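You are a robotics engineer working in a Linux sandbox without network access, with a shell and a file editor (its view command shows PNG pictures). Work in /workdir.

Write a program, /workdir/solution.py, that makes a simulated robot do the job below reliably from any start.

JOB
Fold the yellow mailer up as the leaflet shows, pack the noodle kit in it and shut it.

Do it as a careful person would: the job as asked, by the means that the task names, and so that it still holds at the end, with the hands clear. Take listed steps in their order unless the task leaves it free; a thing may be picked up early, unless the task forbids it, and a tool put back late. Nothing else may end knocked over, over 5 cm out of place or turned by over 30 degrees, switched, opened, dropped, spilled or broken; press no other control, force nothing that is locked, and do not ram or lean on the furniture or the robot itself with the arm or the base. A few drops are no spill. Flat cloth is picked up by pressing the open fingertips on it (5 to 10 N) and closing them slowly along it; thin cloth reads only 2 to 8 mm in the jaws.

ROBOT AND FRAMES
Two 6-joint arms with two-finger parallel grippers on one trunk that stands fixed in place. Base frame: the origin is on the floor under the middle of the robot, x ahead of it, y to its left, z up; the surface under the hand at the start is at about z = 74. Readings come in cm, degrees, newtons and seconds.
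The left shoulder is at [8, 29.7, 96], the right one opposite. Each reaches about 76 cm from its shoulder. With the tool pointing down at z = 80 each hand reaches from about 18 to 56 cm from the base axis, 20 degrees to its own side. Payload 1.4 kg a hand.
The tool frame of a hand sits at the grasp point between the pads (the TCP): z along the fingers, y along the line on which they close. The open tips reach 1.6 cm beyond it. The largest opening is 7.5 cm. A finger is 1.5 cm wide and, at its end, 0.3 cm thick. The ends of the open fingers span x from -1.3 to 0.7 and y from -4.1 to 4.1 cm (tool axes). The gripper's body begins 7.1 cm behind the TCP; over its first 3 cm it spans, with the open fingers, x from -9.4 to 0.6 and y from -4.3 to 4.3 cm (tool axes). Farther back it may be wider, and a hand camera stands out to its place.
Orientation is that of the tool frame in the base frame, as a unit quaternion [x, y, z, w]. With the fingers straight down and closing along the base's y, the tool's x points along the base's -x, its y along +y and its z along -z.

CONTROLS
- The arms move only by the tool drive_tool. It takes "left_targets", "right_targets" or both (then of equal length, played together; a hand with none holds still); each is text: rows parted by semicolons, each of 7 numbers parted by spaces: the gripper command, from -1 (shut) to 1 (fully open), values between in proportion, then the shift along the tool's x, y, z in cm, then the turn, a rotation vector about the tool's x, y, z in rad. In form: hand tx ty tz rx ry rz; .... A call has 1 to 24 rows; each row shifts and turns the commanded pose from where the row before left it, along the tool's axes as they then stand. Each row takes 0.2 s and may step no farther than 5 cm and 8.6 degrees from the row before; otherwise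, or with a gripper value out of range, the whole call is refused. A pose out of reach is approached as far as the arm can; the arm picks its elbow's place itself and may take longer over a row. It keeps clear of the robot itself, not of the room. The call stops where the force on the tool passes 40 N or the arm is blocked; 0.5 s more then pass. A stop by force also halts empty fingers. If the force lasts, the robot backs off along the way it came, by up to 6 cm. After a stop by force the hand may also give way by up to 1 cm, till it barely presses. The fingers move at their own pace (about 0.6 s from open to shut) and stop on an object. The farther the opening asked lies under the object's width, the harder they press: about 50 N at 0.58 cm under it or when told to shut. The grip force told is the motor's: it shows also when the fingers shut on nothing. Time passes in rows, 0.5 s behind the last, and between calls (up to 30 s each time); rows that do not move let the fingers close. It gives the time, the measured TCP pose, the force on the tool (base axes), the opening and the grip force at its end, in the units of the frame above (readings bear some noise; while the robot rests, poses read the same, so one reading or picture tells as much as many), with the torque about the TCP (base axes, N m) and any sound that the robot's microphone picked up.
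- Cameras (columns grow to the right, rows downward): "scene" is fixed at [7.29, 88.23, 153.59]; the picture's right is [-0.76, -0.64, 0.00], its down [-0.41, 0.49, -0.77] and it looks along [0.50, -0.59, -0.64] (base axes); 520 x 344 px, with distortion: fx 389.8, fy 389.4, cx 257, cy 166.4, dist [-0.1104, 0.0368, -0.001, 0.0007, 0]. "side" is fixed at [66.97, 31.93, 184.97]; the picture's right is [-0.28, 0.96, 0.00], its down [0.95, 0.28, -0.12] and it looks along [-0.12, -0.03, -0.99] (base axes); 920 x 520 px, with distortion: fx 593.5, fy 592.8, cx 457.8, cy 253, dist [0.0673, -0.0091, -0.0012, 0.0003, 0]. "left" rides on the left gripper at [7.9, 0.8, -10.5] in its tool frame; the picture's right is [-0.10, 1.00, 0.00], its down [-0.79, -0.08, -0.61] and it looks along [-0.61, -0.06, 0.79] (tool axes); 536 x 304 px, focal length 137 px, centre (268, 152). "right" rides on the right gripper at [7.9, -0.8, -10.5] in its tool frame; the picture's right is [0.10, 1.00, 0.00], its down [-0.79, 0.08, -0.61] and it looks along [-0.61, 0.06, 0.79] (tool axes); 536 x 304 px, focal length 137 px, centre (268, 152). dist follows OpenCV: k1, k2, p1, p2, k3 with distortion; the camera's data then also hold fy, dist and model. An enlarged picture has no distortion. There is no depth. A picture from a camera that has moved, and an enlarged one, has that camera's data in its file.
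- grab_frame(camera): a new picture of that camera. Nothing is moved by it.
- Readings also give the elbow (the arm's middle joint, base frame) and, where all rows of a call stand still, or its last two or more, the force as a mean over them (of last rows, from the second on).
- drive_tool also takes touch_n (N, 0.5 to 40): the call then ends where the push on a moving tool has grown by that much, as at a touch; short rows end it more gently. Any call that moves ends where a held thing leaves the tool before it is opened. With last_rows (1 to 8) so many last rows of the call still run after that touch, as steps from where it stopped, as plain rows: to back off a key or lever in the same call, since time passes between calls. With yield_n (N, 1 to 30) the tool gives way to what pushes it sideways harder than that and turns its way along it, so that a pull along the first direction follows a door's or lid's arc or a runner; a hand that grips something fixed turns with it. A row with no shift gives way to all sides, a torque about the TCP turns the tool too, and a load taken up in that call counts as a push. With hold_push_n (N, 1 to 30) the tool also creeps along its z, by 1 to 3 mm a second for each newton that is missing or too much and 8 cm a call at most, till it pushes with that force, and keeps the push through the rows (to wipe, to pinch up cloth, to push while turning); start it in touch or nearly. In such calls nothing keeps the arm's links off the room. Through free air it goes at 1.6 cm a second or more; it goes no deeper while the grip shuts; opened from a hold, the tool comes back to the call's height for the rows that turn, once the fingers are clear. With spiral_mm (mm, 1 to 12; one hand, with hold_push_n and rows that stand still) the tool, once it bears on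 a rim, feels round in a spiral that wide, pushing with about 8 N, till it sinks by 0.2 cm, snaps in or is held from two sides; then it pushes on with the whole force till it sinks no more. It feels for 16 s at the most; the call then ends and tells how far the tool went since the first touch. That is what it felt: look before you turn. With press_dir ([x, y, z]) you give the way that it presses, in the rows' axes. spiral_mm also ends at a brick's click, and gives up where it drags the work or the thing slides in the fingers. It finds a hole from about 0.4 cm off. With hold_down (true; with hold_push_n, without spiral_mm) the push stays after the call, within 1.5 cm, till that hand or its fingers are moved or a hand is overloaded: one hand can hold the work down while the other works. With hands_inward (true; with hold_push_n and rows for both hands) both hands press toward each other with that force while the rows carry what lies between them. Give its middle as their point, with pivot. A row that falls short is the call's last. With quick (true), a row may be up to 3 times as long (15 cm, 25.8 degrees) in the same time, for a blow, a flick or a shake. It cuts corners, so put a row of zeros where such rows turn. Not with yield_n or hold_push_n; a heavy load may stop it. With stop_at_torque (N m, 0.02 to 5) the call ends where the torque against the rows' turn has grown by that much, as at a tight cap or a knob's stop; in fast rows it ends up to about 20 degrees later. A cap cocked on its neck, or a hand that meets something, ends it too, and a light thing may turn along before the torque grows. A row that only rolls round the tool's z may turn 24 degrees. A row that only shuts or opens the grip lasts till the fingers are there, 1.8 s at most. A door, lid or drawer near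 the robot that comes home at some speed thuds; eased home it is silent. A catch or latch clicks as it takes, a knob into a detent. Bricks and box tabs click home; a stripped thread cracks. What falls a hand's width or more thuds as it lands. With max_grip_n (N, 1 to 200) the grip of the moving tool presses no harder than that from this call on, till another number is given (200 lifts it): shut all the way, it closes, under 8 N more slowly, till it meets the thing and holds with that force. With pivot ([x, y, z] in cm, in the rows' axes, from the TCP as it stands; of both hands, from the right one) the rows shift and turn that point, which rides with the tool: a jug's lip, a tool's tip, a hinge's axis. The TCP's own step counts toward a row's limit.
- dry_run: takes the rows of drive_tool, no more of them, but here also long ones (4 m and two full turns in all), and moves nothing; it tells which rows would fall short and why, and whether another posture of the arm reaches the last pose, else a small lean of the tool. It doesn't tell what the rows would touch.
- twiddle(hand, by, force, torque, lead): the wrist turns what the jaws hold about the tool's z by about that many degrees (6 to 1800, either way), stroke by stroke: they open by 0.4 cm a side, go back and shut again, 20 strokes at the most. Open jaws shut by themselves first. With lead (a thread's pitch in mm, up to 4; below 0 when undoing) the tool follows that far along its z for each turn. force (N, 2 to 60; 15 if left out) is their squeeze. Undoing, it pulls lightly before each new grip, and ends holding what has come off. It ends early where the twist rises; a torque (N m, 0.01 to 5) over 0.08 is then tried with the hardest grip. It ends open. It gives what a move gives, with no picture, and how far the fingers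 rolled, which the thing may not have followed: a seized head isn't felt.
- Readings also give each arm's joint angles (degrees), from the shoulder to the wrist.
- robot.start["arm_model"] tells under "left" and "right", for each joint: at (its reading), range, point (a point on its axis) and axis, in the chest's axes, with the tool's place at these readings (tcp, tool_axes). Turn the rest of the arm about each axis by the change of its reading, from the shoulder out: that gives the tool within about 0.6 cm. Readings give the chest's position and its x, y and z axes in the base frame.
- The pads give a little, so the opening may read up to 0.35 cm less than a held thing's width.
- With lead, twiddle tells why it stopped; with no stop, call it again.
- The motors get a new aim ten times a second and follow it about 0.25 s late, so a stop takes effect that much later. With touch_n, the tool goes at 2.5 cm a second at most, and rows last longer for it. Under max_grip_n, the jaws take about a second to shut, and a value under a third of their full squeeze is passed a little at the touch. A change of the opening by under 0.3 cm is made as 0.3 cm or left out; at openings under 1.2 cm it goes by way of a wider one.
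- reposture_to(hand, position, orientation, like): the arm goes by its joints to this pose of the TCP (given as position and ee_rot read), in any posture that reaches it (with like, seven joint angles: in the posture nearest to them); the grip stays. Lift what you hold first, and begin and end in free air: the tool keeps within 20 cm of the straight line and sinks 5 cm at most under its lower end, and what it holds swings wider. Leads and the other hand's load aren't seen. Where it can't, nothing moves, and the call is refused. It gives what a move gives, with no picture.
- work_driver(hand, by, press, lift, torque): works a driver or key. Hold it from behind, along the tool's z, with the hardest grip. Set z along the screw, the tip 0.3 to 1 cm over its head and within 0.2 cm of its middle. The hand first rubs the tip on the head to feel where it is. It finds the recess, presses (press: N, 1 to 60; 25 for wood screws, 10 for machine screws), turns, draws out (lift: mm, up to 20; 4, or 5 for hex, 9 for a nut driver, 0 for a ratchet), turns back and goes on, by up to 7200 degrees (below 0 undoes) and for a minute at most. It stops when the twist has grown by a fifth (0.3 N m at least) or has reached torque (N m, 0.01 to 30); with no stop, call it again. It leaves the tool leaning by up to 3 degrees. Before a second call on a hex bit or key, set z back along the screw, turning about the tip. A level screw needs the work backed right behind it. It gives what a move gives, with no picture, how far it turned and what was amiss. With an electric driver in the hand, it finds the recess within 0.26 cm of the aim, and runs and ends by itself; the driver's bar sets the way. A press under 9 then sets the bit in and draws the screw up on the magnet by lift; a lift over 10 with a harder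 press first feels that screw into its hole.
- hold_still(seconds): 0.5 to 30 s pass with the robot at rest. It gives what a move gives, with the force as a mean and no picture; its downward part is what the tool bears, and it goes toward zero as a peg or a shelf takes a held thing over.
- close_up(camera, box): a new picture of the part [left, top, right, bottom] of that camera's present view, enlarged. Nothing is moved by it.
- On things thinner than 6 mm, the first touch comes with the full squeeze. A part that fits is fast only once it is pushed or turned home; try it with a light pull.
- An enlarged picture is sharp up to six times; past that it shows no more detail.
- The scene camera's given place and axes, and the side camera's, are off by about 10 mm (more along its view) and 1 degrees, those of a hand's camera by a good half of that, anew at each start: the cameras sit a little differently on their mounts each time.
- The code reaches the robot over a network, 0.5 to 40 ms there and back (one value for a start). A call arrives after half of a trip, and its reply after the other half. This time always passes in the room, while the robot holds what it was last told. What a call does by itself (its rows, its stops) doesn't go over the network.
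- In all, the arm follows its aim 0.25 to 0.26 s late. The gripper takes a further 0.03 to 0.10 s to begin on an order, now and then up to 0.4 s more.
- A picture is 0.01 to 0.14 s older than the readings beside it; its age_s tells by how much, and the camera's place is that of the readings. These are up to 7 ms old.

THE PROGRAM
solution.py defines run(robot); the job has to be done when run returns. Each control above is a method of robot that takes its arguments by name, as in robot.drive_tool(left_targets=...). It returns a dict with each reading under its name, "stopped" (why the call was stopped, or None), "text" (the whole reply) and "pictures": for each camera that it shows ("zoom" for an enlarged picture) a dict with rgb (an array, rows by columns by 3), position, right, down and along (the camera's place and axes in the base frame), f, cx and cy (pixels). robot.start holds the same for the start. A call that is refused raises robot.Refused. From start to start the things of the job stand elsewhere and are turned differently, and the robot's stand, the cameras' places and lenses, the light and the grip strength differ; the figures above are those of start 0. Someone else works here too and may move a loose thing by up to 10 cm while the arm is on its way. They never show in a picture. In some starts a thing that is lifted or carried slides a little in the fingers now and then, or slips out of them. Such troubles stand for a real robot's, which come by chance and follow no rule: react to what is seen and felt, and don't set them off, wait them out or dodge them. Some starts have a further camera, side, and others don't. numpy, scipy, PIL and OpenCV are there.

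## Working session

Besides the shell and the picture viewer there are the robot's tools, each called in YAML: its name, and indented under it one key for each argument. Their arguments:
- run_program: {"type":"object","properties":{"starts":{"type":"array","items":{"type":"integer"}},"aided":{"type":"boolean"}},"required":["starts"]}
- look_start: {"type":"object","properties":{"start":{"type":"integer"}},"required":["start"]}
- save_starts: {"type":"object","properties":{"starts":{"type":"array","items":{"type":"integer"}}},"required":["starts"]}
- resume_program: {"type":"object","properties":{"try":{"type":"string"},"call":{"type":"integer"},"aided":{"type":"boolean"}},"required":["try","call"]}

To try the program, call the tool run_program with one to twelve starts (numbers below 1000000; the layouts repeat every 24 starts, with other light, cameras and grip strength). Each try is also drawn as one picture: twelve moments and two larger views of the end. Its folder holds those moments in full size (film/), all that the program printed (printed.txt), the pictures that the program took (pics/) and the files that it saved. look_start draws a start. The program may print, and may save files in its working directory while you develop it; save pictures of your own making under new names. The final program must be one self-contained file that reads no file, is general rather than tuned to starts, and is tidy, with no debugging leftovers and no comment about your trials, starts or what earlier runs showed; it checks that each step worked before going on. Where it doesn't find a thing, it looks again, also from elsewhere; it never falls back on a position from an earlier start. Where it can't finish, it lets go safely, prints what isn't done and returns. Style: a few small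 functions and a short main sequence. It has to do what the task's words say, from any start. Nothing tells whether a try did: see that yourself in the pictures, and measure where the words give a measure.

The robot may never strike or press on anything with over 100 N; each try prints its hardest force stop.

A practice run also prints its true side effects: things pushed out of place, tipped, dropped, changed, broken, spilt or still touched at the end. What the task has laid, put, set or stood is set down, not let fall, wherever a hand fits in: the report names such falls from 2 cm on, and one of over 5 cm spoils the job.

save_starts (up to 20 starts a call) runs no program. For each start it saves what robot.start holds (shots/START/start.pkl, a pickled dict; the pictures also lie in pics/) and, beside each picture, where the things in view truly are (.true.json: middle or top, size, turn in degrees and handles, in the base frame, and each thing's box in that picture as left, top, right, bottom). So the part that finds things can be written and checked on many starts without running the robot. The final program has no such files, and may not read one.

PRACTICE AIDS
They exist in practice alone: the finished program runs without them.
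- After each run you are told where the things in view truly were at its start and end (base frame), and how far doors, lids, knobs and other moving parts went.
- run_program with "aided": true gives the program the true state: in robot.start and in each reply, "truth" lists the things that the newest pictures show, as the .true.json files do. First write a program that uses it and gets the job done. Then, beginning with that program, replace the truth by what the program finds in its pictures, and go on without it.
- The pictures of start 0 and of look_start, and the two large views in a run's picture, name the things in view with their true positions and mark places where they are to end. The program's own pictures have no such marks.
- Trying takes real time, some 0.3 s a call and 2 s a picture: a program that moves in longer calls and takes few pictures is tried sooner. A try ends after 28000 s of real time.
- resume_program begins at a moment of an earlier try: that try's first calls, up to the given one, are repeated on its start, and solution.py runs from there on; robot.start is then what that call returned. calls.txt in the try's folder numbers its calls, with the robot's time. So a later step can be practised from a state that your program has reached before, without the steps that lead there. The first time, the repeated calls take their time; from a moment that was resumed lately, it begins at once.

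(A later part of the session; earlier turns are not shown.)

```bash
cd /workdir && cat src/looks.py src/dev.py exp.py mk.sh
```

```text
# ---- Looking ----

OVER_LID = 27.
SWINGS = 0, 30, -15


def toward_shoulder(hand, point):
    return unit((SHOULDER[hand] - point) * (1, 1, 0))


def leaning(hand, poses_at, least=0):
    """The poses at the least lean of the tool with which the hand reaches all of them, or comes nearest to it."""
    return poses_at(max(range(least, 61, 5), key=lambda lean: min(8, *(slack(hand, pose) for pose in poses_at(lean)))))


def take_view(arms, camera):
    picture = arms.call('grab_frame', camera=camera)['pictures'][camera]
    return View(camera, picture, arms.reading(camera) if camera in HANDS else None, arms.errors[camera])


def stand_by(arms, hands=HANDS, swing=0):
    """Takes hands aside, to where their cameras look in on the work."""
    def pose(side):
        out = vec(-sin(swing), -side * cos(swing), 0)
        return vec(42, 0, TABLE_Z + 17) + 24 * out, tool_axes(out, 15 * out)

    poses = {hand: pose(SIDE[hand]) for hand in hands if np.linalg.norm(arms.aim(hand)[0] - pose(SIDE[hand])[0]) > .5}
    if poses:
        arms.travel(poses, OVER_LID)


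def survey_poses(hand, target, count=12):
    """Poses from which a hand's camera sees a place, as unlike in their joints as can be."""
    dice, side, poses = np.random.default_rng(0), -SIDE[hand], []
    for x, y, z, roll, lean, way in dice.uniform((30, -10, 10, 0, 0, 0), (47, 24, 16, 360, 62, 360), (4000, 6)):
        tip, axes = vec(x, side * y, TABLE_Z + z), tool_axes((cos(roll), sin(roll)), lean * vec(cos(way), sin(way), 0))
        camera, gaze, wrist = tip + axes @ (7.9, 0, -12.1), axes @ (-.61, 0, .79), tip - axes @ WRIST_TO_TIP
        if (camera[2] > TABLE_Z + 14 and gaze[2] < -.35 and gaze @ unit(target - camera) > .6 and wrist[0] > 24
                and side * wrist[1] > -8 and slack(hand, (tip, axes)) > 8):
            poses.append((tip, axes))
    angles, chosen = np.array([joints(hand, pose) for pose in poses]), [0]
    while len(chosen) < count:
        chosen.append(np.linalg.norm(angles[:, None] - angles[chosen], axis=2).min(1).argmax())
    return [poses[k] for k in sorted(chosen, key=lambda k: angles[k, 5])]


def search_mailer(views, folds):
    return search(views, 'yellow', mailer_faces(folds), np.arange(26, 67, 2.5), np.arange(-25, 51, 2.5), range(0, 360, 10))


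def calibrate(arms):
    """Looks at the flat blank from many poses, which tells the errors of the arms and cameras. Gives the blank's frame."""
    for swing in SWINGS:
        stand_by(arms, swing=swing)
        views = [take_view(arms, camera) for camera in ('scene', *HANDS)]
        frame = search_mailer(views, {})
        for hand in HANDS:
            arms.travel({other(hand): (vec(25, 42 * SIDE[hand], TABLE_Z + 18), tool_axes((-1, 0)))}, 14)
            for pose in survey_poses(hand, frame.at(0, 6)):
                arms.travel({hand: pose}, 13)
                views.append(take_view(arms, hand))
        errors, frame, share = fit_errors(views, search_mailer(views, {}))
        note('calibrated', share, *[np.r_[np.degrees(errors[h][:6]), errors[h][6:12]].round(1) for h in HANDS])  #dev
        if share > .75:
            arms.errors = errors
            return frame
    raise Trouble('the flat mailer was not found')


class Mailer:
    """Where the mailer lies and how far its creases are folded."""

    def __init__(self, arms, frame):
        self.arms, self.frame, self.folds = arms, frame, {}

    def look(self, expected=None, hands=HANDS):
        """Finds the mailer anew; expected tells of the creases that have been worked on since the last look."""
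        for swing in SWINGS:
            stand_by(self.arms, hands, swing)
            views = [take_view(self.arms, camera) for camera in ('scene', *hands)]
            if (self.match(views, self.frame, expected or {})
                    or self.match(views, search_mailer(views, {**self.folds, **(expected or {})}), expected or {})):
                return self.frame
        raise Trouble('the mailer is not to be made out')

    def match(self, views, frame, expected):
        folds = {**self.folds, **expected}

        def score(place, changes):
            return cover(views, 'yellow', Frame(*place).carry(mailer_faces({**folds, **changes})))

        place = *frame.place[:2], frame.yaw
        for _ in range(2):
            for name, angle in expected.items():
                folds[name] = max(range(-30, 125, 5), key=lambda trial: score(place, {name: trial}) - abs(trial - angle))
            place = climb(lambda trial: score(trial, {}), place, (1.5, 1.5, 6))
        values, share = fit(views, 'yellow', lambda v: Frame(*v[:3]).carry(mailer_faces(dict(zip(folds, v[3:])))),
                            (*place, *folds.values()), (1, 1, 3) + (2,) * len(folds), (7, 4, 3))
        compare(self.arms, values, folds, share)  #dev
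        if share > .7:
            self.frame, self.folds = Frame(*values[:3]), dict(zip(folds, values[3:]))
        return share > .7


def match_kit(views, xs, ys):
    """The kit's frame, if it is in the views."""
    faces = kit_faces()
    near = search(views, 'red', faces[:1], xs, ys, range(0, 180, 12))
    score = lambda values: cover(views, 'red', Frame(*values).carry(faces))
    starts = (*near.place[:2], near.yaw), (*near.at(0, KIT_STRIPE * KIT_WIDTH)[:2], near.yaw + 180)
    best = max((climb(score, start, (2, 2, 10)) for start in starts), key=score)
    area = sum((view.drawn(Frame(*best).carry(faces), 'red') & view.plain).sum() for view in views)
    compare_kit(best, score(best), area)  #dev
    return Frame(*best) if score(best) > 100 + .3 * area else None


def look_at_kit(arms, spot):
    """Looks at a place from two sides with the right hand."""
    views = []
    for swing in (40, -40):
        side = turn(UP, swing) @ toward_shoulder('right', spot)
        poses_at = lambda lean: [backed((spot + 2 * UP, tool_axes(side, 12 * side + lean * toward_shoulder('right', spot))), 16)]
        arms.travel({'right': leaning('right', poses_at)[0]}, 12)
        views.append(take_view(arms, 'right'))
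    return views


def find_kit(arms, spot=None):
    """Finds the kit from close by: at a place where it should be, or else anywhere on the table."""
    for elsewhere in (vec(48, -15, TABLE_Z), vec(62, -15, TABLE_Z), vec(38, -28, TABLE_Z), vec(50, 5, TABLE_Z)):
        if spot is None:
            views = [take_view(arms, 'scene'), take_view(arms, 'left')] + look_at_kit(arms, elsewhere)
            spot = search(views, 'red', kit_faces()[:1], np.arange(24, 82, 1.5), np.arange(-45, 40, 1.5), range(0, 180, 15)).place
        for _ in range(2):
            kit = match_kit(look_at_kit(arms, spot), *(middle + np.arange(-15, 16, 1.5) for middle in spot[:2]))
            if kit is None or np.linalg.norm(kit.place - spot) < 5:
                break
            spot = kit.place
        if kit is not None:
            return kit
        spot = None
    raise Trouble('the noodle kit was not found')


np.set_printoptions(precision=2,suppress=True,linewidth=200)
import pickle
_LOG=open('log.txt','w')
def note(*a):
    _LOG.write(' '.join(('%.2f'%x if isinstance(x,float) else str(x)) for x in a)+'\n');_LOG.flush()
VERBOSE=True;TRUTH={};NCALL=[0];QUIET=False
NAMES={'front wall':'front','back wall':'back','tuck flap':'tuck','lid wing':'wing','outer wall':'side','wall top':'rim','inner wall':'liner'}
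def myname(n):
    n=n.replace('yellow mailer ','')
    for a,b in NAMES.items(): n=n.replace(a,b)
    return n
def ab(n): return ''.join(w[0].upper() for w in n.split()[:-1])+n.split()[-1][:2]
_call=Arms.call
def _dcall(self,control,**k):
    r=_call(self,control,**k);NCALL[0]+=1
    for t in r.get('truth',[]) or []: TRUTH[myname(t['name'])]=dict(t,at=NCALL[0])
    extra=[l for l in r['text'].split('\n') if not l.startswith(('stops so','stopped in','time','left_','right_','chest','left joints','right joints'))]
    if control in('grab_frame','close_up') and 'heard' in r['text']: note('  !heard in picture',r['text'])
    if control not in('grab_frame','close_up') and (extra or r['stopped']): note('  !#%d'%NCALL[0],r['stopped'] or '',*extra)
    return r
Arms.call=_dcall
def true_frame():
    m=TRUTH['yellow mailer'];return Frame(m['centre'][0],m['centre'][1],m['yaw'])
LAST={};SIDECAM=[True]
def angles(arms,tag='',cam='side',hands=(),full=False):
    if QUIET or 'truth' not in arms.robot.start: return note(f'#{NCALL[0]} {tag}',*['%s w%.2f'%(h[0],arms.width(h)) for h in hands])
    if cam=='side' and SIDECAM[0]:
        try: r=arms.call('grab_frame',camera=cam)
        except Trouble: SIDECAM[0]=False
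    if cam!='side' or not SIDECAM[0]: r=arms.call('grab_frame',camera='scene' if cam=='side' else cam)
    m=TRUTH['yellow mailer']
    now={ab(myname(t['name'])):t['now'] for t in r['truth'] if 'now' in t}
    M=(*m['centre'][:2],m['yaw'],m['tilt']);txt=''
    if 'M' not in LAST or np.abs(np.subtract(M,LAST['M'])).max()>.25 or full: txt='M(%.1f %.1f %d %d) '%M;LAST['M']=M
    for k in sorted(now):
        if abs(now[k]-LAST.get(k,0))>1.5 or (full and abs(now[k])>1.5): txt+=f'{k}={now[k]:.0f} ';LAST[k]=now[k]
    note(f'#{NCALL[0]} {tag}:',txt,*[state(arms,h) for h in hands])
    return true_frame()
def state(arms,h):
    f=true_frame();p=arms.pose(h)[0];s=lambda v,n=1:'('+' '.join('%.*f'%(n,x) for x in v)+')'
    return '| %s%s lag%s F%s'%(h[0],s(f.local(p)),s(arms.lag(h)@f.axes),s(f.axes.T@arms.force(h),0))+(' w%.2f'%arms.width(h) if arms.width(h)>.01 else '')
def compare(arms,v,folds,share):
    est=dict(zip(folds,v[3:]))
    if 'yellow mailer' not in TRUTH: return note(f'#{NCALL[0]} LOOK %.2f (%.1f %.1f %.0f)'%(share,*v[:3]),*['%s=%.0f'%(ab(n),a) for n,a in est.items()])
    f=true_frame();m=TRUTH['yellow mailer'];old=lambda t:'?' if t['at']<NCALL[0]-3 else ''
    note(f'#{NCALL[0]} LOOK %.2f (%.1f %.1f %.0f) err(%.1f %.1f %.1f)%s'%(share,*v[:3],*(v[:2]-f.place[:2]),wrap(v[2]-f.yaw),old(m)),
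         *['%s=%.0f/%.0f%s'%(ab(n),est.get(n,0),t['now'],old(t)) for n,t in sorted(TRUTH.items()) if 'now' in t and (abs(est.get(n,0)-t['now'])>4 or abs(t['now']-LAST.get('L'+n,0))>3)])
    for n,t in TRUTH.items():
        if 'now' in t: LAST['L'+n]=t['now']
def compare_kit(v,score,area):
    k=TRUTH.get('noodle kit')
    note(f'#{NCALL[0]} KIT',v,'score %d/%d'%(score,area),*(['err',v[:2]-k['centre'][:2],round(wrap(v[2]-k['yaw'])),k['centre'][2],k.get('tilt')] if k else []))
_move=Arms.move_both
def _dmove(self,paths,*a,**k):
    for h,p in paths.items():
        s=[slack(h,x) if x[0][2]<TABLE_Z+25 else 99 for x in p];i=int(np.argmin(s))
        if s[i]<1: note('  !slack #%d'%NCALL[0],h,'%d/%d'%(i,len(p)),round(s[i]),np.degrees(joints(h,p[i])).round(),p[i][0].round())
    return _move(self,paths,*a,**k)
Arms.move_both=_dmove
def sync(arms):
    for h in HANDS: arms.command_afresh(h)
def peek(arms,cam,point,half=24):
    p=arms.call('grab_frame',camera=cam)['pictures'][cam];d=point-vec(*p['position'])
    u=p['cx']+p['f']*(d@p['right'])/(d@p['along']);v=p['cy']+p['f']*(d@p['down'])/(d@p['along'])
    return arms.call('close_up',camera=cam,box=[int(u-half*1.5),int(v-half),int(u+half*1.5),int(v+half)])
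def true_kit(arms,cam='right'):
    if 'truth' not in arms.robot.start: return
    _=arms.call('grab_frame',camera=cam);m=TRUTH['noodle kit'];k=Frame(m['centre'][0],m['centre'][1],m['yaw'])
    note('kit',m['centre'],m['yaw'],m.get('tilt'),'seen' if m['at']==NCALL[0] else 'STALE','local',true_frame().local(k.place),wrap(2*(k.yaw-true_frame().yaw))/2);return k
def checkpoint(mailer,tag):
    """Saves what a resumed run needs."""
    a=mailer.arms;note(f'== {tag} @{NCALL[0]} t={a.reply["time"]:.0f}')
    pickle.dump((a.errors,a.command,a.gap,(*mailer.frame.place[:2],mailer.frame.yaw),mailer.folds),open(f'cp{NCALL[0]}.pkl','wb'))
def restore(robot,b64):
    import base64
    errors,command,gap,f,folds=pickle.loads(base64.b64decode(b64))
    arms=Arms(robot);arms.errors,arms.command,arms.gap=errors,command,gap;m=Mailer(arms,Frame(*f));m.folds=folds;return m
def run(robot):
    try: main(robot)
    except Trouble as e: note('TROUBLE',e)
    except Exception:
        import traceback;note(traceback.format_exc())
def ears(wall,a): return {f'{h} {wall} ear':a for h in HANDS}
def stages(m):
    arms=m.arms
    def F(name,step,wanted,also=None): return name,lambda:fold(m,name,step,wanted,also)
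    def again(step):
        for _ in range(4):
            try: return step()
            except Trouble as t: note('  trouble',t);let_go(arms)
        raise Trouble('gave up')
    yield 'aside',lambda:again(lambda:set_kit_aside(arms))
    yield 'place',lambda:again(lambda:place_blank(m))
    for p in ('front','tuck'): yield F('raise '+p,lambda:raise_edge(m,p),{p:15})
    yield F('back',lambda:fold_back_wall(m),{'back':75},{'lid':0,'tuck':20,**ears('back',-15)})
    yield F('front',lambda:fold_front_wall(m),{'front':75},ears('front',-15))
    for h in ('right','left'): yield F(h+' ears',lambda:fold_ears(m,h),{h+' front ear':75,h+' back ear':75},{'back':80})
    for h in ('left','right'): yield F(h+' side',lambda:fold_side(m,h),{h+' side':80},{h+' rim':87,h+' liner':93,'back':90})
    yield F('pack',lambda:pack_kit(m),{})
    yield F('wings',lambda:crease_wings(m),{'left wing':35,'right wing':35})
    for h in ('right','left'): yield F(h+' wing',lambda:press_wing(m,h),{h+' wing':78})
    yield F('tuck',lambda:crease_tuck(m),{'tuck':50})
    yield F('shut',lambda:shut_lid(m),{},{'lid':90,'tuck':90})
def main(robot):
    if RESUME: m=restore(robot,RESUME)
    else:
        arms=Arms(robot);m=Mailer(arms,calibrate(arms));checkpoint(m,'calibrated')
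    go=FIRST is None
    for name,step in stages(m):
        go=go or name==FIRST
        if not go: continue
        step();checkpoint(m,name)
        if name==UNTIL: break
#!/bin/bash
# usage: mk.sh [UNTIL] [FIRST cpfile]
cd /workdir; cat src/motion.py src/frame.py src/vision.py src/looks.py src/steps.py src/dev.py exp.py > solution.py
echo "UNTIL='$1'" >> solution.py
if [ -n "$2" ]; then echo "FIRST='$2';RESUME='$(base64 -w0 $3)'" >> solution.py; else echo "FIRST=RESUME=None" >> solution.py; fi
python3 -m py_compile solution.py
```

```bash
cd /workdir && cat src/steps.py
```

```text
# ---- Holding and moving ----

FLAT_HOME, HOME, KIT_REST = Frame(41, 1, 0), Frame(42, 0, -90), Frame(63, -25, 185)


@contextmanager
def holding_down(arms, hand, pose, force, height):
    """The shut fingertips press on a place meanwhile."""
    arms.gap[hand] = 0
    arms.travel({hand: lifted(pose, 2)}, height)
    touch = arms.feel_down({hand: lifted(pose, 1)})[hand]
    note('touch', hand, round(touch[0][2] - pose[0][2], 2))  #dev
    arms.move(hand, [loaded(hand, touch, -force * UP)], step=1)
    yield
    arms.move(hand, [lifted(touch, .5), lifted(touch, 6)])


def pinch(arms, hand, pose, depth, height, gap):
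    """Comes down over an upright panel and shuts the jaws on it."""
    arms.gap[hand] = gap
    arms.travel({hand: backed(pose, depth)}, height)
    arms.move(hand, [pose, (*pose, 0), pose, pose], max_grip_n=25)
    if not .04 < arms.width(hand) < .5:
        raise Trouble('the jaws did not get the card')


def release(arms, hand, pose):
    arms.move(hand, [pose, (*lifted(pose, .2), 3), lifted(pose, .2), lifted(pose, 8)], step=2)


@contextmanager
def holding_wall(mailer, hand, lean=0):
    """Pinches the front wall, slides the mailer to where both hands reach all of it, and bears down meanwhile."""
    def grip(f):
        out = SIDE[hand] * f.x
        return f.at(5 * SIDE[hand], -6.6 + 3 * sin(lean), 3), tool_axes(out, 18 * out + lean * f.y)

    arms, start = mailer.arms, mailer.frame
    pinch(arms, hand, grip(start), 6, OVER_LID if start.local(arms.aim(hand)[0])[1] > 0 else 12, 4)
    legs = 2 + int(abs(wrap(start.yaw - HOME.yaw)) / 15)
    arms.move(hand, [lifted(grip(start.toward(HOME, share)), .15) for share in np.linspace(0, 1, legs)], step=1.5)
    arms.move(hand, [loaded(hand, grip(HOME), -12 * UP)], step=1)
    mailer.frame = HOME
    yield mailer.look(hands=[other(hand)])
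    release(arms, hand, grip(HOME))


def drag_blank(arms, start, goal):
    """Draws the flat blank over the table by a fingertip of each hand."""
    middle, way = start.toward(goal, .5), [start.toward(goal, share) for share in np.linspace(0, 1, 7)]

    def path(hand, height):
        spot = middle.local(middle.place + (0, -10 * SIDE[hand], height))
        return leaning(hand, lambda lean: [(f.at(*spot), tool_axes(turn(UP, f.yaw - middle.yaw) @ toward_shoulder(hand, middle.at(*spot)),
                                                                   lean * toward_shoulder(hand, f.at(*spot)))) for f in way], 10)

    arms.gap.update(left=0, right=0)
    arms.travel({hand: lifted(path(hand, 0)[0], 2) for hand in HANDS}, 8)
    touch = arms.feel_down({hand: lifted(path(hand, 0)[0], 1) for hand in HANDS})
    note('touch', *[round(touch[h][0][2] - TABLE_Z, 2) for h in HANDS])  #dev
    paths = {hand: path(hand, touch[hand][0][2] - TABLE_Z) for hand in HANDS}
    arms.move_both({hand: [loaded(hand, pose, -7 * UP) for pose in paths[hand]] for hand in HANDS}, step=1.5)
    for _ in range(3):
        short = {hand: (paths[hand][-1][0] - arms.pose(hand)[0]) * (1, 1, 0) for hand in HANDS}
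        arms.move_both({hand: [(arms.aim(hand)[0] + short[hand], arms.aim(hand)[1])] for hand in HANDS}, step=1)
    angles(arms, 'dragged', hands=HANDS)  #dev
    arms.move_both({hand: [arms.pose(hand), lifted(arms.pose(hand), 5)] for hand in HANDS}, step=1.5)


def place_blank(mailer):
    """Brings the blank before the robot with its lid to the left, on a track that keeps the lid clear of all else."""
    def track(yaw):
        return Frame(*FLAT_HOME.place[:2] + (np.interp(yaw, (30, 60), (0, 8)), .5 * max(0, -100 - yaw)), yaw)

    for _ in range(12):
        f = mailer.look()
        yaw = wrap(f.yaw)
        off = np.linalg.norm(track(yaw).place - f.place)
        if off < 2 and abs(yaw) < 8:
            return
        goal = track(yaw if off > 8 else yaw - np.clip(yaw + 3 * np.sign(yaw), -45, 45))
        note('drag to', goal.place[:2], round(goal.yaw))  #dev
        drag_blank(mailer.arms, f, f.toward(goal, min(1, 20 / max(1, off))))
    raise Trouble('the blank would not slide into place')


# ---- Folding the tray ----

class Crease:
    """A crease on the table and the way that its panel swings."""

    def __init__(self, place, inward):
        self.place, self.inward = place, inward
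        self.along = np.cross(UP, inward)
        self.along *= -np.sign(self.along[0])

    def at(self, radius, angle):
        return self.place + radius * (sin(angle) * UP - cos(angle) * self.inward)

    def angle(self, point):
        return np.degrees(np.arctan2((point - self.place)[2], (self.place - point) @ self.inward))

    def beyond(self, radius, angle, bend):
        """A place on the panel that follows the wall, which is bent against the wall."""
        return self.at(min(radius, WALL), angle) + self.at(max(0, radius - WALL), angle + bend) - self.place

    def axes(self, lean, tilt=15):
        """A tool whose jaws close across the crease and that leans outward and a little toward the robot."""
        return tool_axes(self.along, -lean * self.inward) @ turn((0, 1, 0), -tilt)


WALL, TUCK = 6.2, 5.55
PRIES = cycle([(0, 8, 3.4), (30, 3, 3.8), (0, 10, 4.4), (65, 1, 3.6), (0, 4, 3.8)])


def pry(arms, hand, crease, width):
    """Takes a flat panel up to about 55 degrees: the fingertips push against its edge and carry it up.
    Where they lose the edge, they try with another twist, lean and push."""
    for twist, lean, push in islice(PRIES, 3):
        axes = tool_axes(crease.along * cos(twist) + crease.inward * sin(twist), (1 + twist % 60 / 3) * crease.along - lean * crease.inward)
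        arms.gap[hand] = 0
        arms.travel({hand: (crease.at(width + 1.8, 0) + 2 * UP, axes)}, 4)
        table = arms.feel_down({hand: (crease.at(width + 1.8, 0) + UP, axes)})[hand][0][2] - TABLE_Z
        edge = lambda angle, inside: (crease.at(width, angle) + inside * crease.inward + table * UP, axes)
        arms.move(hand, [edge(-5, -1.8), edge(-5, push)], step=.7)
        arms.move(hand, [edge(angle, np.interp(angle, (25, 60), (push, 2.7))) for angle in (*range(-3, 12, 2), *range(15, 61, 5))])
        angles(arms, 'pried %d %d %.1f table %.2f' % (twist, lean, push, table), hands=[hand])  #dev
        kept = arms.lag(hand) @ crease.inward > .6
        arms.move(hand, [edge(60, -1.5), edge(75, -7)], step=2)
        if kept:
            return


def get_under(arms, hand, crease, width):
    """Puts the fingertips under a panel that has been pried up and stays a little raised."""
    outside, under = ((crease.at(radius, 0) + 1.2 * UP, crease.axes(63)) for radius in (width + 3, width - 1.5))
    arms.gap[hand] = 0
    arms.travel({hand: outside}, 5)
    arms.move(hand, [under], step=2)
    angles(arms, 'under', hands=[hand])  #dev


def sweep(arms, hand, crease, stations):
    """Pushes a panel up from below by stations of (radius, angle, bend of the next crease, push inward, lean)."""
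    arms.move(hand, [(crease.beyond(radius, angle, bend) + push * crease.inward, crease.axes(lean))
                     for radius, angle, bend, push, lean in stations], step=1.5)
    angles(arms, 'swept', hands=[hand])  #dev


def overfold(arms, hand, crease):
    """Presses a wall far in and keeps it there till the crease has set."""
    for angle in range(136, 161, 2):
        arms.move(hand, [(crease.at(4.3, angle), crease.axes(25))])
        if crease.angle(arms.pose(hand)[0]) > 141:
            break
    arms.wait(25)
    angles(arms, 'over %d tip %d' % (angle, crease.angle(arms.pose(hand)[0])), hands=[hand])  #dev
    arms.move(hand, [(crease.at(4.3, angle), crease.axes(min(55, 170 - angle))) for angle in range(130, 69, -20)]
              + [(crease.at(14, 35), crease.axes(45))], step=1.5)


def raise_edge(mailer, panel):
    """Pries up the front wall or the tuck flap while the other hand braces the blank."""
    arms, f = mailer.arms, mailer.frame
    hand, x, y, way, width = ('right', 3.5, -6.6, 1, WALL) if panel == 'front' else ('left', 0, 25.77, -1, TUCK)
    with holding_down(arms, other(hand), (f.at(x, y + 7 * way), tool_axes(-f.x, 42 * way * f.y)), 13, 10):
        pry(arms, hand, Crease(f.at(x, y), way * f.y), width)


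def fold_back_wall(mailer):
    arms, f = mailer.arms, mailer.frame
    crease = Crease(f.at(0, 6.6), -f.y)
    with holding_down(arms, 'right', (f.at(0, -5), tool_axes(-f.x, -45 * f.y)), 12, 10):
        get_under(arms, 'left', crease, 24.5)
        sweep(arms, 'left', crease, [(22, 5, 0, 0, 64), (22, 15, 0, 0, 66), (22, 25, 0, 0, 68), (21, 38, 0, 0, 70)])
        sweep(arms, 'left', crease, [(18, 50, 0, 0, 72), (12, 58, 0, 0, 72), (5, 62, 0, 0, 72)])
        sweep(arms, 'left', crease, [(4.3, 90, 0, 0, 65), (4.3, 120, 0, 0, 50)])
        overfold(arms, 'left', crease)


def fold_front_wall(mailer):
    arms, f = mailer.arms, mailer.frame
    crease = Crease(f.at(3.5, -6.6), f.y)
    with holding_down(arms, 'left', (f.at(0, 2), tool_axes(-f.x, -35 * f.x)), 16, OVER_LID):
        get_under(arms, 'right', crease, WALL)
        sweep(arms, 'right', crease, [(4.3, 42, 0, 0, 62), (4.3, 85, 0, 0, 55), (4.3, 115, 0, 0, 35)])
        overfold(arms, 'right', crease)


# An ear is swept by rows of (radius, angle, height, lean, roll); a back ear is pushed low, lest its wall tip forward.
EAR_SWEEP = {'front': [(11, -22, 3.6, 44, 76), (7.5, -35, 2.4, 44, 76), (5, -42, 2.4, 44, 76), (4.2, -20, 2.4, 44, 76),
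                       (4.2, 10, 2.4, 44, 76), (4.2, 40, 2.4, 44, 76), (4.2, 70, 2.4, 44, 76)],
             'back': [(10, -24, 3.6, 58, 0), (7.5, -38, 1.6, 58, 0), (5.6, -45, 1.5, 58, 0), (5, -20, 1.5, 58, 0),
                      (4.8, 10, 1.6, 58, 0), (4.5, 40, 2.3, 55, 0), (4.3, 60, 2.6, 48, 20), (4.2, 80, 2.6, 44, 55)]}
EAR_OVERFOLD = [(4.2, 100, 2.4, 44, 74), (4.2, 120, 2.3, 40, 74), (4.2, 150, 1.9, 36, 74)]
EAR_RETREAT = [(4.2, 120, 2.1, 40, 74), (4.5, 100, 2.4, 44, 74), (5, 70, 2.4, 44, 74), (7, 40, 2.4, 44, 74), (11, 30, 4, 44, 74)]


def fold_ear(arms, hand, f, wall):
    out, end = SIDE[hand] * f.x, 1 if wall == 'back' else -1

    def at(radius, angle, height, lean, roll):
        return (f.at(SIDE[hand] * (10.3 + radius * cos(angle)), end * (6.9 - radius * sin(angle)), height),
                tool_axes(-out * sin(roll) - f.y * cos(roll), lean * out - (5 + 2 * end + 12 * cos(roll)) * f.y))

    arms.gap[hand] = 0
    arms.travel({hand: at(*EAR_SWEEP[wall][0])}, 9)
    arms.move(hand, [at(*row) for row in EAR_SWEEP[wall] + EAR_OVERFOLD], step=1.5)
    arms.wait(10)
    angles(arms, 'ear', hands=[hand])  #dev
    arms.move(hand, [at(*row) for row in EAR_RETREAT], step=2)


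def fold_ears(mailer, hand):
    with holding_wall(mailer, other(hand), -3) as f:
        for wall in ('front', 'back'):
            fold_ear(mailer.arms, hand, f, wall)


def stand_lid(arms, hand, f):
    """Pushes the lid forward by its wing, so that the back wall stands upright on its ears."""
    axes = Crease(f.place, -SIDE[hand] * f.x).axes(65, 25)
    at = lambda x, y: (f.at(SIDE[hand] * x, y, 12), axes)
    arms.travel({hand: at(20, 11)}, 13)
    arms.move(hand, [at(17, 14.5), at(12, 14.5), at(12, 4), at(12, 8), at(20, 6)], step=2)
    angles(arms, 'stood', hands=[hand])  #dev


# The jaws straddle a side by rows of (lower fingertip inside the outer crease, its height, opening, lean). The upper
# fingertip slides outward along the inner wall as it goes, which bends the wall's top before the inner crease.
FORK = [(-2.5, 4.75, 2.4, 60), (-.5, 5.05, 2.4, 60), (.3, 4.85, 2.4, 60), (.5, 3.55, 2.6, 56), (.5, 2.35, 2.9, 50),
        (.3, 1.55, 3.4, 39), (-.2, 1.3, 3.4, 20), (-.5, 1.1, 3, 5), (-.8, 1.15, 2.8, -7), (-.8, 1.55, 2.8, -7)]


def roll_over(arms, hand, root):
    """Raises a side from under its inner wall and rolls that over. Ends with the jaws shut on both walls."""
    def fork(inside, height, gap, lean):
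        lower = root.place + inside * root.inward + height * UP
        return lower + gap / 2 * (sin(lean) * UP + cos(lean) * root.inward), root.axes(lean), gap

    sweep(arms, hand, root, [(10.3, 5, 28, 0, 64), (9.1, 20, 29, 0, 64), (7.7, 45, 30, 0, 62)])
    for row in FORK:
        arms.move(hand, [fork(*row)], step=1, max_grip_n=30)
        if VERBOSE: angles(arms, str(row), hands=[hand], cam=hand)  #dev
    for lean in range(-7, 9, 3):
        arms.move(hand, [fork(-.35, 1.7, 0, lean)] * 3, step=1)
        angles(arms, 'shut %d' % lean, hands=[hand], cam=hand)  #dev
        if arms.width(hand) < .9:
            return
    raise Trouble('an inner wall would not roll over')


def seat_tabs(arms, hand):
    """Eases the grip on both walls of a side and strokes the inner one down till its tabs click home."""
    pose, before = arms.pose(hand), arms.clicks
    for grip in (30, 12, 7):
        arms.move(hand, [pose] * 5, max_grip_n=grip)
    for depth in np.arange(.3, 1.7, .3):
        arms.move(hand, [lifted(pose, -depth)])
        angles(arms, 'down %.1f' % depth, hands=[hand], cam=hand)  #dev
        if arms.clicks > before:
            break
    release(arms, hand, arms.pose(hand))


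def fold_side(mailer, hand):
    arms = mailer.arms
    with holding_wall(mailer, other(hand)) as f:
        if mailer.folds['back'] < 84:
            stand_lid(arms, hand, f)
        rim = Crease(f.at(17 * SIDE[hand], -2), -SIDE[hand] * f.x)
        pry(arms, hand, rim, WALL)
        get_under(arms, hand, rim, WALL)
        roll_over(arms, hand, Crease(f.at(10.6 * SIDE[hand], -2), -SIDE[hand] * f.x))
        seat_tabs(arms, hand)


# ---- The kit ----

def kit_grip(kit, tilt):
    """The jaws close across the kit; the tool leans toward the kit's own x."""
    return kit.at(0, 0, 1.3), tool_axes(kit.x, tilt * kit.x)


def plan_kit_grip(kit, goal):
    """The kit, named from its better end, and the tool's tilt with which the right hand takes it to a goal; or None."""
    ends = sorted((Frame(*kit.place[:2], kit.yaw + half) for half in (0, 180)), key=lambda end: -end.x @ goal.x)
    for end, tilt in product(ends, (20, 30, 40)):
        way = [kit_grip(end.toward(goal, share), tilt) for share in np.linspace(0, 1, 5)]
        if min(slack('right', pose) for pose in way + [lifted(way[0], 7), lifted(way[-1], 7)]) > 6:
            return end, tilt
    return None


def draw_kit(arms, kit):
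    """Draws a kit that is out of the jaws' reach nearer, by a fingertip on its nearer end."""
    spot = min((kit.at(x, 0, KIT_HEIGHT) for x in (-5.5, 5.5)), key=lambda p: np.linalg.norm(p - SHOULDER['right']))
    toward = toward_shoulder('right', spot)
    pose = leaning('right', lambda lean: [(spot + height * UP, tool_axes(toward, lean * toward)) for height in (0, 5)], 20)[0]
    arms.gap['right'] = 0
    arms.travel({'right': lifted(pose, 2)}, 10)
    tip, axes = arms.feel_down({'right': lifted(pose, 1)})['right']
    arms.move('right', [loaded('right', (tip + way * toward, axes), -5 * UP) for way in range(0, 13, 2)], step=1)
    angles(arms, 'drawn', hands=['right'])  #dev
    arms.move('right', [lifted(arms.pose('right'), 8)])


def grip_kit(arms, spot, goal):
    """Finds the kit and takes it in the right hand. Gives its frame and the tool's tilt."""
    for _ in range(5):
        kit = find_kit(arms, spot)
        spot, plan = kit.place, plan_kit_grip(kit, goal)
        if plan is None:
            draw_kit(arms, kit)
            spot = spot + 10 * toward_shoulder('right', spot)
            continue
        grip = kit_grip(*plan)
        arms.gap['right'] = WIDEST
        arms.travel({'right': lifted(grip, 6)}, 10)
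        arms.move('right', [grip, grip, (*grip, 0), grip, grip], step=2, max_grip_n=12)
        angles(arms, 'kit gripped', hands=['right'])  #dev
        if abs(arms.width('right') - KIT_WIDTH) < .6:
            return plan
        arms.move('right', [(*grip, WIDEST), grip, lifted(grip, 8)])
    raise Trouble('the noodle kit could not be gripped')


def set_kit_aside(arms):
    kit, tilt = grip_kit(arms, None, KIT_REST)
    rest = kit_grip(KIT_REST, tilt)
    arms.move('right', [lifted(kit_grip(kit.toward(KIT_REST, share), tilt), .9) for share in np.linspace(0, 1, 5)]
              + [rest, rest, (*rest, WIDEST), rest, lifted(rest, 7)], step=2)


def pack_kit(mailer):
    arms, f = mailer.arms, mailer.frame
    beside = Frame(*f.at(23, -1)[:2], f.yaw)
    kit, tilt = grip_kit(arms, KIT_REST.place, beside)
    tip, axes = kit_grip(Frame(*f.at(0, -.5)[:2], f.yaw), tilt)
    goal = tip + .3 * UP, turn(f.x, 8) @ axes
    arms.move('right', [lifted(kit_grip(kit.toward(beside, share), tilt), .9) for share in np.linspace(0, 1, 5)]
              + [lifted(kit_grip(beside, tilt), 8), lifted(goal, 8), lifted(goal, 1.2)], step=2)
    angles(arms, 'kit over', hands=['right']);true_kit(arms)  #dev
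    arms.move('right', [lifted(goal, -.1), (*goal, WIDEST), goal, lifted(goal, 11)], step=1.5)
    angles(arms, 'kit in', hands=['right']);true_kit(arms)  #dev


# ---- The lid ----

def crease_wings(mailer):
    """Both hands pinch a wing and twist it forward."""
    def grip(hand, wing):
        out = SIDE[hand] * f.x
        pose = f.at(13.3 * SIDE[hand], 6.4, 13.9), tool_axes(out, 48 * out)
        return swung(pose, f.at(9.76 * SIDE[hand], 6.6), -SIDE[hand] * UP, wing)

    arms, f = mailer.arms, mailer.frame
    arms.gap.update(left=6, right=6)
    arms.travel({hand: lifted(backed(grip(hand, 0), 3), 3) for hand in HANDS}, 19)
    arms.move_both({hand: [grip(hand, 0), (*grip(hand, 0), 0), grip(hand, 0)] for hand in HANDS}, max_grip_n=25)
    angles(arms, 'wings pinched', hands=HANDS)  #dev
    arms.move_both({hand: [lifted(grip(hand, wing), -.3) for wing in range(10, 101, 10)] for hand in HANDS})
    arms.wait(3)
    angles(arms, 'wings in', hands=HANDS)  #dev
    arms.move_both({hand: [grip(hand, 85), grip(hand, 70), grip(hand, 55), (*grip(hand, 55), 4), backed(grip(hand, 55), 6)] for hand in HANDS})


def press_wing(mailer, hand):
    """Folds a wing nearly flat against the lid, so that it springs back to about a right angle."""
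    def jaws(x, behind, gap):
        return f.at(x * SIDE[hand], 6.6 + behind - gap / 2, 13.4), tool_axes(SIDE[hand] * f.x, 52 * SIDE[hand] * f.x), gap

    arms = mailer.arms
    with holding_wall(mailer, other(hand)) as f:
        arms.gap[hand] = 5
        arms.travel({hand: jaws(17.5, 1.5, 5)}, 16)
        arms.move(hand, [jaws(*row) for row in [(13.5, 1.5, 5), (11.5, 1.2, 5), (10, .8, 4.7), (8.5, .5, 4), (6.5, .3, 3.2), (6.5, .1, 2)]], step=1)
        arms.wait(8)
        angles(arms, 'pressed', hands=[hand], cam=hand)  #dev
        arms.move(hand, [jaws(6.5, .8, 4), jaws(16.5, .8, 4)], step=2)


def crease_tuck(mailer):
    def grip(tuck, lid, sink=0.):
        pose = swung((f.at(1, 6.6, 20.9), tool_axes(f.x, 28 * f.x)), f.at(0, 6.6, 19.25), f.x, tuck)
        return swung(lifted(pose, -sink), f.at(0, 6.6, 6.3), f.x, lid)

    arms, f = mailer.arms, mailer.frame
    pinch(arms, 'right', grip(12, 0), 5.5, OVER_LID, 6)
    angles(arms, 'tuck pinched', hands=['right'])  #dev
    arms.move('right', [grip(tuck, -tuck / 4.4, 1.2) for tuck in range(20, 111, 10)])
    arms.wait(10)
    angles(arms, 'tuck over', hands=['right'])  #dev
    arms.move('right', [grip(80, -5, .7), grip(60, 15, .7), grip(60, 5), (*grip(60, 5), 4), backed(grip(60, 5), 6)])


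# The jaws straddle the lid's front crease by rows of (rear fingertip's y and height, lean toward the robot, opening).
SHUTTING = [(8.5, 22.7, 0, 6), (7.8, 20.2, 0, 5.5), (6, 17.9, 0, 5.1), (4, 16.2, 0, 4.1), (3.3, 14.5, 0, 3.5), (1.4, 13.5, 12, 3.5),
            (-.3, 11.9, 26, 3.5), (-1.4, 10.3, 36, 3.5), (-2, 8.8, 42, 3.5), (-2.1, 8.6, 15, 4.5), (-2.3, 8.3, 0, 7.5), (-3, 7, 0, 7.5),
            (-3.5, 6.1, 0, 7.5)]


def shut_lid(mailer):
    def fork(y, z, lean, gap):
        return f.at(1, y, z) - gap / 2 * (cos(lean) * f.y + sin(lean) * UP), turn(f.x, lean) @ tool_axes(f.x, 25 * f.x), gap

    arms, f = mailer.arms, mailer.frame
    arms.gap['right'] = WIDEST
    arms.travel({'right': fork(*SHUTTING[0])}, OVER_LID)
    for row in SHUTTING:
        arms.move('right', [fork(*row)], step=1, max_grip_n=15)
        angles(arms, str(row), hands=['right'], cam='scene')  #dev
    arms.wait(5)
    arms.move('right', [lifted(arms.aim('right'), 8)], step=1.5)


# ---- The job ----

def let_go(arms):
    """Opens the jaws on whatever they hold and draws back the hands that are down."""
    for hand in HANDS:
        pose = arms.pose(hand)
        if np.linalg.norm(pose[0][:2] - HOME.place[:2]) < 22 or pose[0][2] < TABLE_Z + 10:
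            with suppress(Trouble):
                arms.move(hand, [(*pose, min(WIDEST, arms.width(hand) + 2)), pose, lifted(backed(pose, 6), 3)], step=2)


def attempt(arms, what, step, done, tries=5):
    """Does a step until it is seen to have worked."""
    for _ in range(tries):
        try:
            step()
        except Trouble as trouble:
            note('  trouble in', what, trouble)  #dev
            let_go(arms)
        if done():
            return
    raise Trouble(what)


def fold(mailer, what, step, wanted, also=None):
    """Works on creases until each stands at its wanted angle at least; also tells of others that give meanwhile."""
    def done():
        mailer.look({**{name: least + 10 for name, least in wanted.items()}, **(also or {})})
        return all(mailer.folds[name] > least for name, least in wanted.items())

    attempt(mailer.arms, what, step, done)
```

```bash
cd /workdir && cat tools/vt.py tools/logs.sh tools/ed.py tools/mont.py; ls runs/113_start4 | head -30; ls runs/113_start4/pics | tail -40 | tr '\n' ' '; W=170 tools/logs.sh 113 'LOOK|==' | sed -n '/start4/,/start5/p'
```

```text
import pickle,json,glob,time,sys
exec(''.join(open('/workdir/src/%s.py'%n).read() for n in ('motion','frame','vision')))
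from PIL import Image
np.set_printoptions(precision=2,suppress=True,linewidth=200)
def load(i):
    s=pickle.load(open(f'/workdir/shots/{i}/start.pkl','rb'));T={}
    for f in glob.glob(f'/workdir/shots/{i}/pics/*.true.json'):
        for t in json.load(open(f))['things']: T[t['name']]=t
    return s,T
def loadpic(png):
    p=json.load(open(png[:-4]+'.json'));p={k:(np.array(v) if isinstance(v,list) else v) for k,v in p.items()};p['rgb']=np.array(Image.open(png).convert('RGB'));return p
def overlay(view,faces,colour='yellow',s=2):
    im=cv2.resize(view.picture['rgb'],None,fx=s,fy=s,interpolation=cv2.INTER_CUBIC)
    for f in faces: cv2.polylines(im,[np.round(16*((view.pixels(f)+.5)*s-.5)).astype('i4')],True,(0,0,255),1,cv2.LINE_AA,4)
    fo,n,sp,_=view.outline(faces,colour,3)
    for p in sp: cv2.circle(im,tuple(int(v) for v in np.round(16*((p+.5)*s-.5))),20,(0,255,0),-1,cv2.LINE_AA,4)
    return im
_d=pickle.load(open('/workdir/runs/090_start10/data.pkl','rb'))[0];MOUNT={}
for h,pose,_,p in _d:
    if _ is not None: MOUNT[h]=((p['position']-pose[0])@pose[1],pose[1].T@np.stack([p[k] for k in('right','down','along')],1))
def view_of(png,errors=None):
    name=png[:-4].split('_')[-1];p=loadpic(png);rd=None
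    if name in HANDS:
        A=Rotation.from_matrix(np.stack([p[k] for k in('right','down','along')],1)@MOUNT[name][1].T).as_matrix();rd=(p['position']-A@MOUNT[name][0],A)
    return View(name,p,rd,np.zeros(15) if errors is None else errors[name])
def grid(ims,cols,path='/workdir/v/a.png',size=None):
    size=size or ims[0].shape[1::-1];ims=[cv2.resize(i,size,interpolation=cv2.INTER_AREA) for i in ims];ims+=[0*ims[0]]*(-len(ims)%cols)
    Image.fromarray(np.vstack([np.hstack(ims[i:i+cols]) for i in range(0,len(ims),cols)])).save(path)
#!/bin/bash
# usage: logs.sh run [grep pattern]
cd /workdir; for D in runs/$1_*; do echo "### $D"; grep -E "${2:-.}" $D/log.txt | cut -c1-${W:-200}; grep -v '^$' $D/printed.txt | tail -3; done
def sub(path,a,b):
    path='/workdir/src/'+path+'.py' if '.' not in path else path
    s=open(path).read();assert s.count(a)==1,(path,s.count(a),a);open(path,'w').write(s.replace(a,b))
def between(path,a,b,new):
    path='/workdir/src/'+path+'.py' if '.' not in path else path
    s=open(path).read();i=s.index(a);j=s.index(b,i) if b else len(s);open(path,'w').write(s[:i]+new+s[j:])
import sys
from PIL import Image, ImageDraw
def mont(files,out,cols,scale=1.0,label=True):
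    ims=[Image.open(f).convert('RGB') for f in files]
    w=int(max(i.width for i in ims)*scale);h=int(max(i.height for i in ims)*scale)
    rows=(len(ims)+cols-1)//cols
    M=Image.new('RGB',(w*cols,h*rows))
    for k,i in enumerate(ims):
        i=i.resize((int(i.width*scale),int(i.height*scale)),Image.LANCZOS)
        if label: ImageDraw.Draw(i).text((3,3),'/'.join(files[k].split('/')[-3:]),fill=(0,255,0))
        M.paste(i,((k%cols)*w,(k//cols)*h))
    M.save(out)
if __name__=='__main__':
    mont(sys.argv[4:],sys.argv[1],int(sys.argv[2]),float(sys.argv[3]))
calls.txt
cp174.pkl
cp315.pkl
cp361.pkl
cp432.pkl
cp459.pkl
cp484.pkl
cp508.pkl
cp57.pkl
cp73.pkl
film
film.png
log.txt
pics
printed.txt
solution.py
482_side.json 482_side.png 484_side.json 484_side.png 494_side.json 494_side.png 499_scene.json 499_scene.png 500_left.json 500_left.png 501_right.json 501_right.png 507_scene.json 507_scene.png 508_right.json 508_right.png 513_side.json 513_side.png 520_side.json 520_side.png 525_scene.json 525_scene.png 526_left.json 526_left.png 527_right.json 527_right.png 532_scene.json 532_scene.png 533_left.json 533_left.png 538_side.json 538_side.png 545_side.json 545_side.png 550_scene.json 550_scene.png 551_left.json 551_left.png 552_right.json 552_right.png ### runs/113_start4
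== calibrated @57 t=112
== aside @73 t=163
#78 LOOK 1.00 (47.4 7.9 137) err(0.0 0.1 0.3)
#92 LOOK 0.97 (48.7 3.0 115) err(0.1 0.1 -0.1)
#107 LOOK 0.96 (48.7 1.7 95) err(0.0 0.2 0.2)
#124 LOOK 1.01 (47.4 0.9 69) err(0.1 0.2 -0.2)
#141 LOOK 1.01 (43.8 0.1 44) err(0.1 0.2 -0.4)
#158 LOOK 0.98 (41.5 0.7 8) err(0.1 0.3 -0.5)
#174 LOOK 1.01 (41.2 0.9 2) err(0.0 0.3 0.1)
== place @174 t=313
#220 LOOK 0.99 (41.1 1.3 1) err(0.1 0.3 -0.0)
#268 LOOK 1.01 (40.9 1.4 0) err(0.0 0.2 0.3)
#315 LOOK 1.01 (40.9 1.8 -1) err(0.1 0.2 -0.2) fr=30/34
== raise front @315 t=519
#361 LOOK 1.03 (40.7 1.5 -2) err(0.0 0.0 -0.7) tu=28/30
== raise tuck @361 t=586
#400 LOOK 0.87 (40.4 -0.8 1) err(0.2 -0.2 0.6) ba=36/42 fr=38/31 tu=4/30
#432 LOOK 0.92 (40.2 -0.6 0) err(0.0 -0.0 0.2) ba=89/89 fr=37/31 LBea=-14/-13 RBea=-14/-13 tu=21/23
== back @432 t=726
#459 LOOK 1.40 (40.3 -0.2 0) err(-0.0 0.2 0.4) ba=78/75 fr=93/86 tu=22/67
== front @459 t=789
#466 LOOK 1.05 (41.8 -0.3 -88) err(0.1 0.0 -0.5) tu=22/67?
#484 LOOK 1.03 (41.0 0.9 -88) err(0.1 0.1 -0.0) ba=90/89? RBea=85/40 RFea=85/89 tu=22/65
== right ears @484 t=870
#490 LOOK 1.08 (41.5 0.4 -90) err(0.1 0.2 -0.8) RBea=84/40 RFea=85/89 tu=22/65?
#508 LOOK 0.97 (41.6 0.2 -89) err(0.2 0.0 -0.0) ba=80/81? LBea=90/90 LFea=85/88 RBea=84/40 RFea=85/89 tu=22/65
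== left ears @508 t=944
### runs/113_start5
```

```bash
cd /workdir && python3 tools/mont.py v/a.png 3 1 runs/113_start4/pics/{499_scene,500_left,501_right,525_scene,526_left,527_right,550_scene,551_left,552_right}.png
```

```text
(no output)
```

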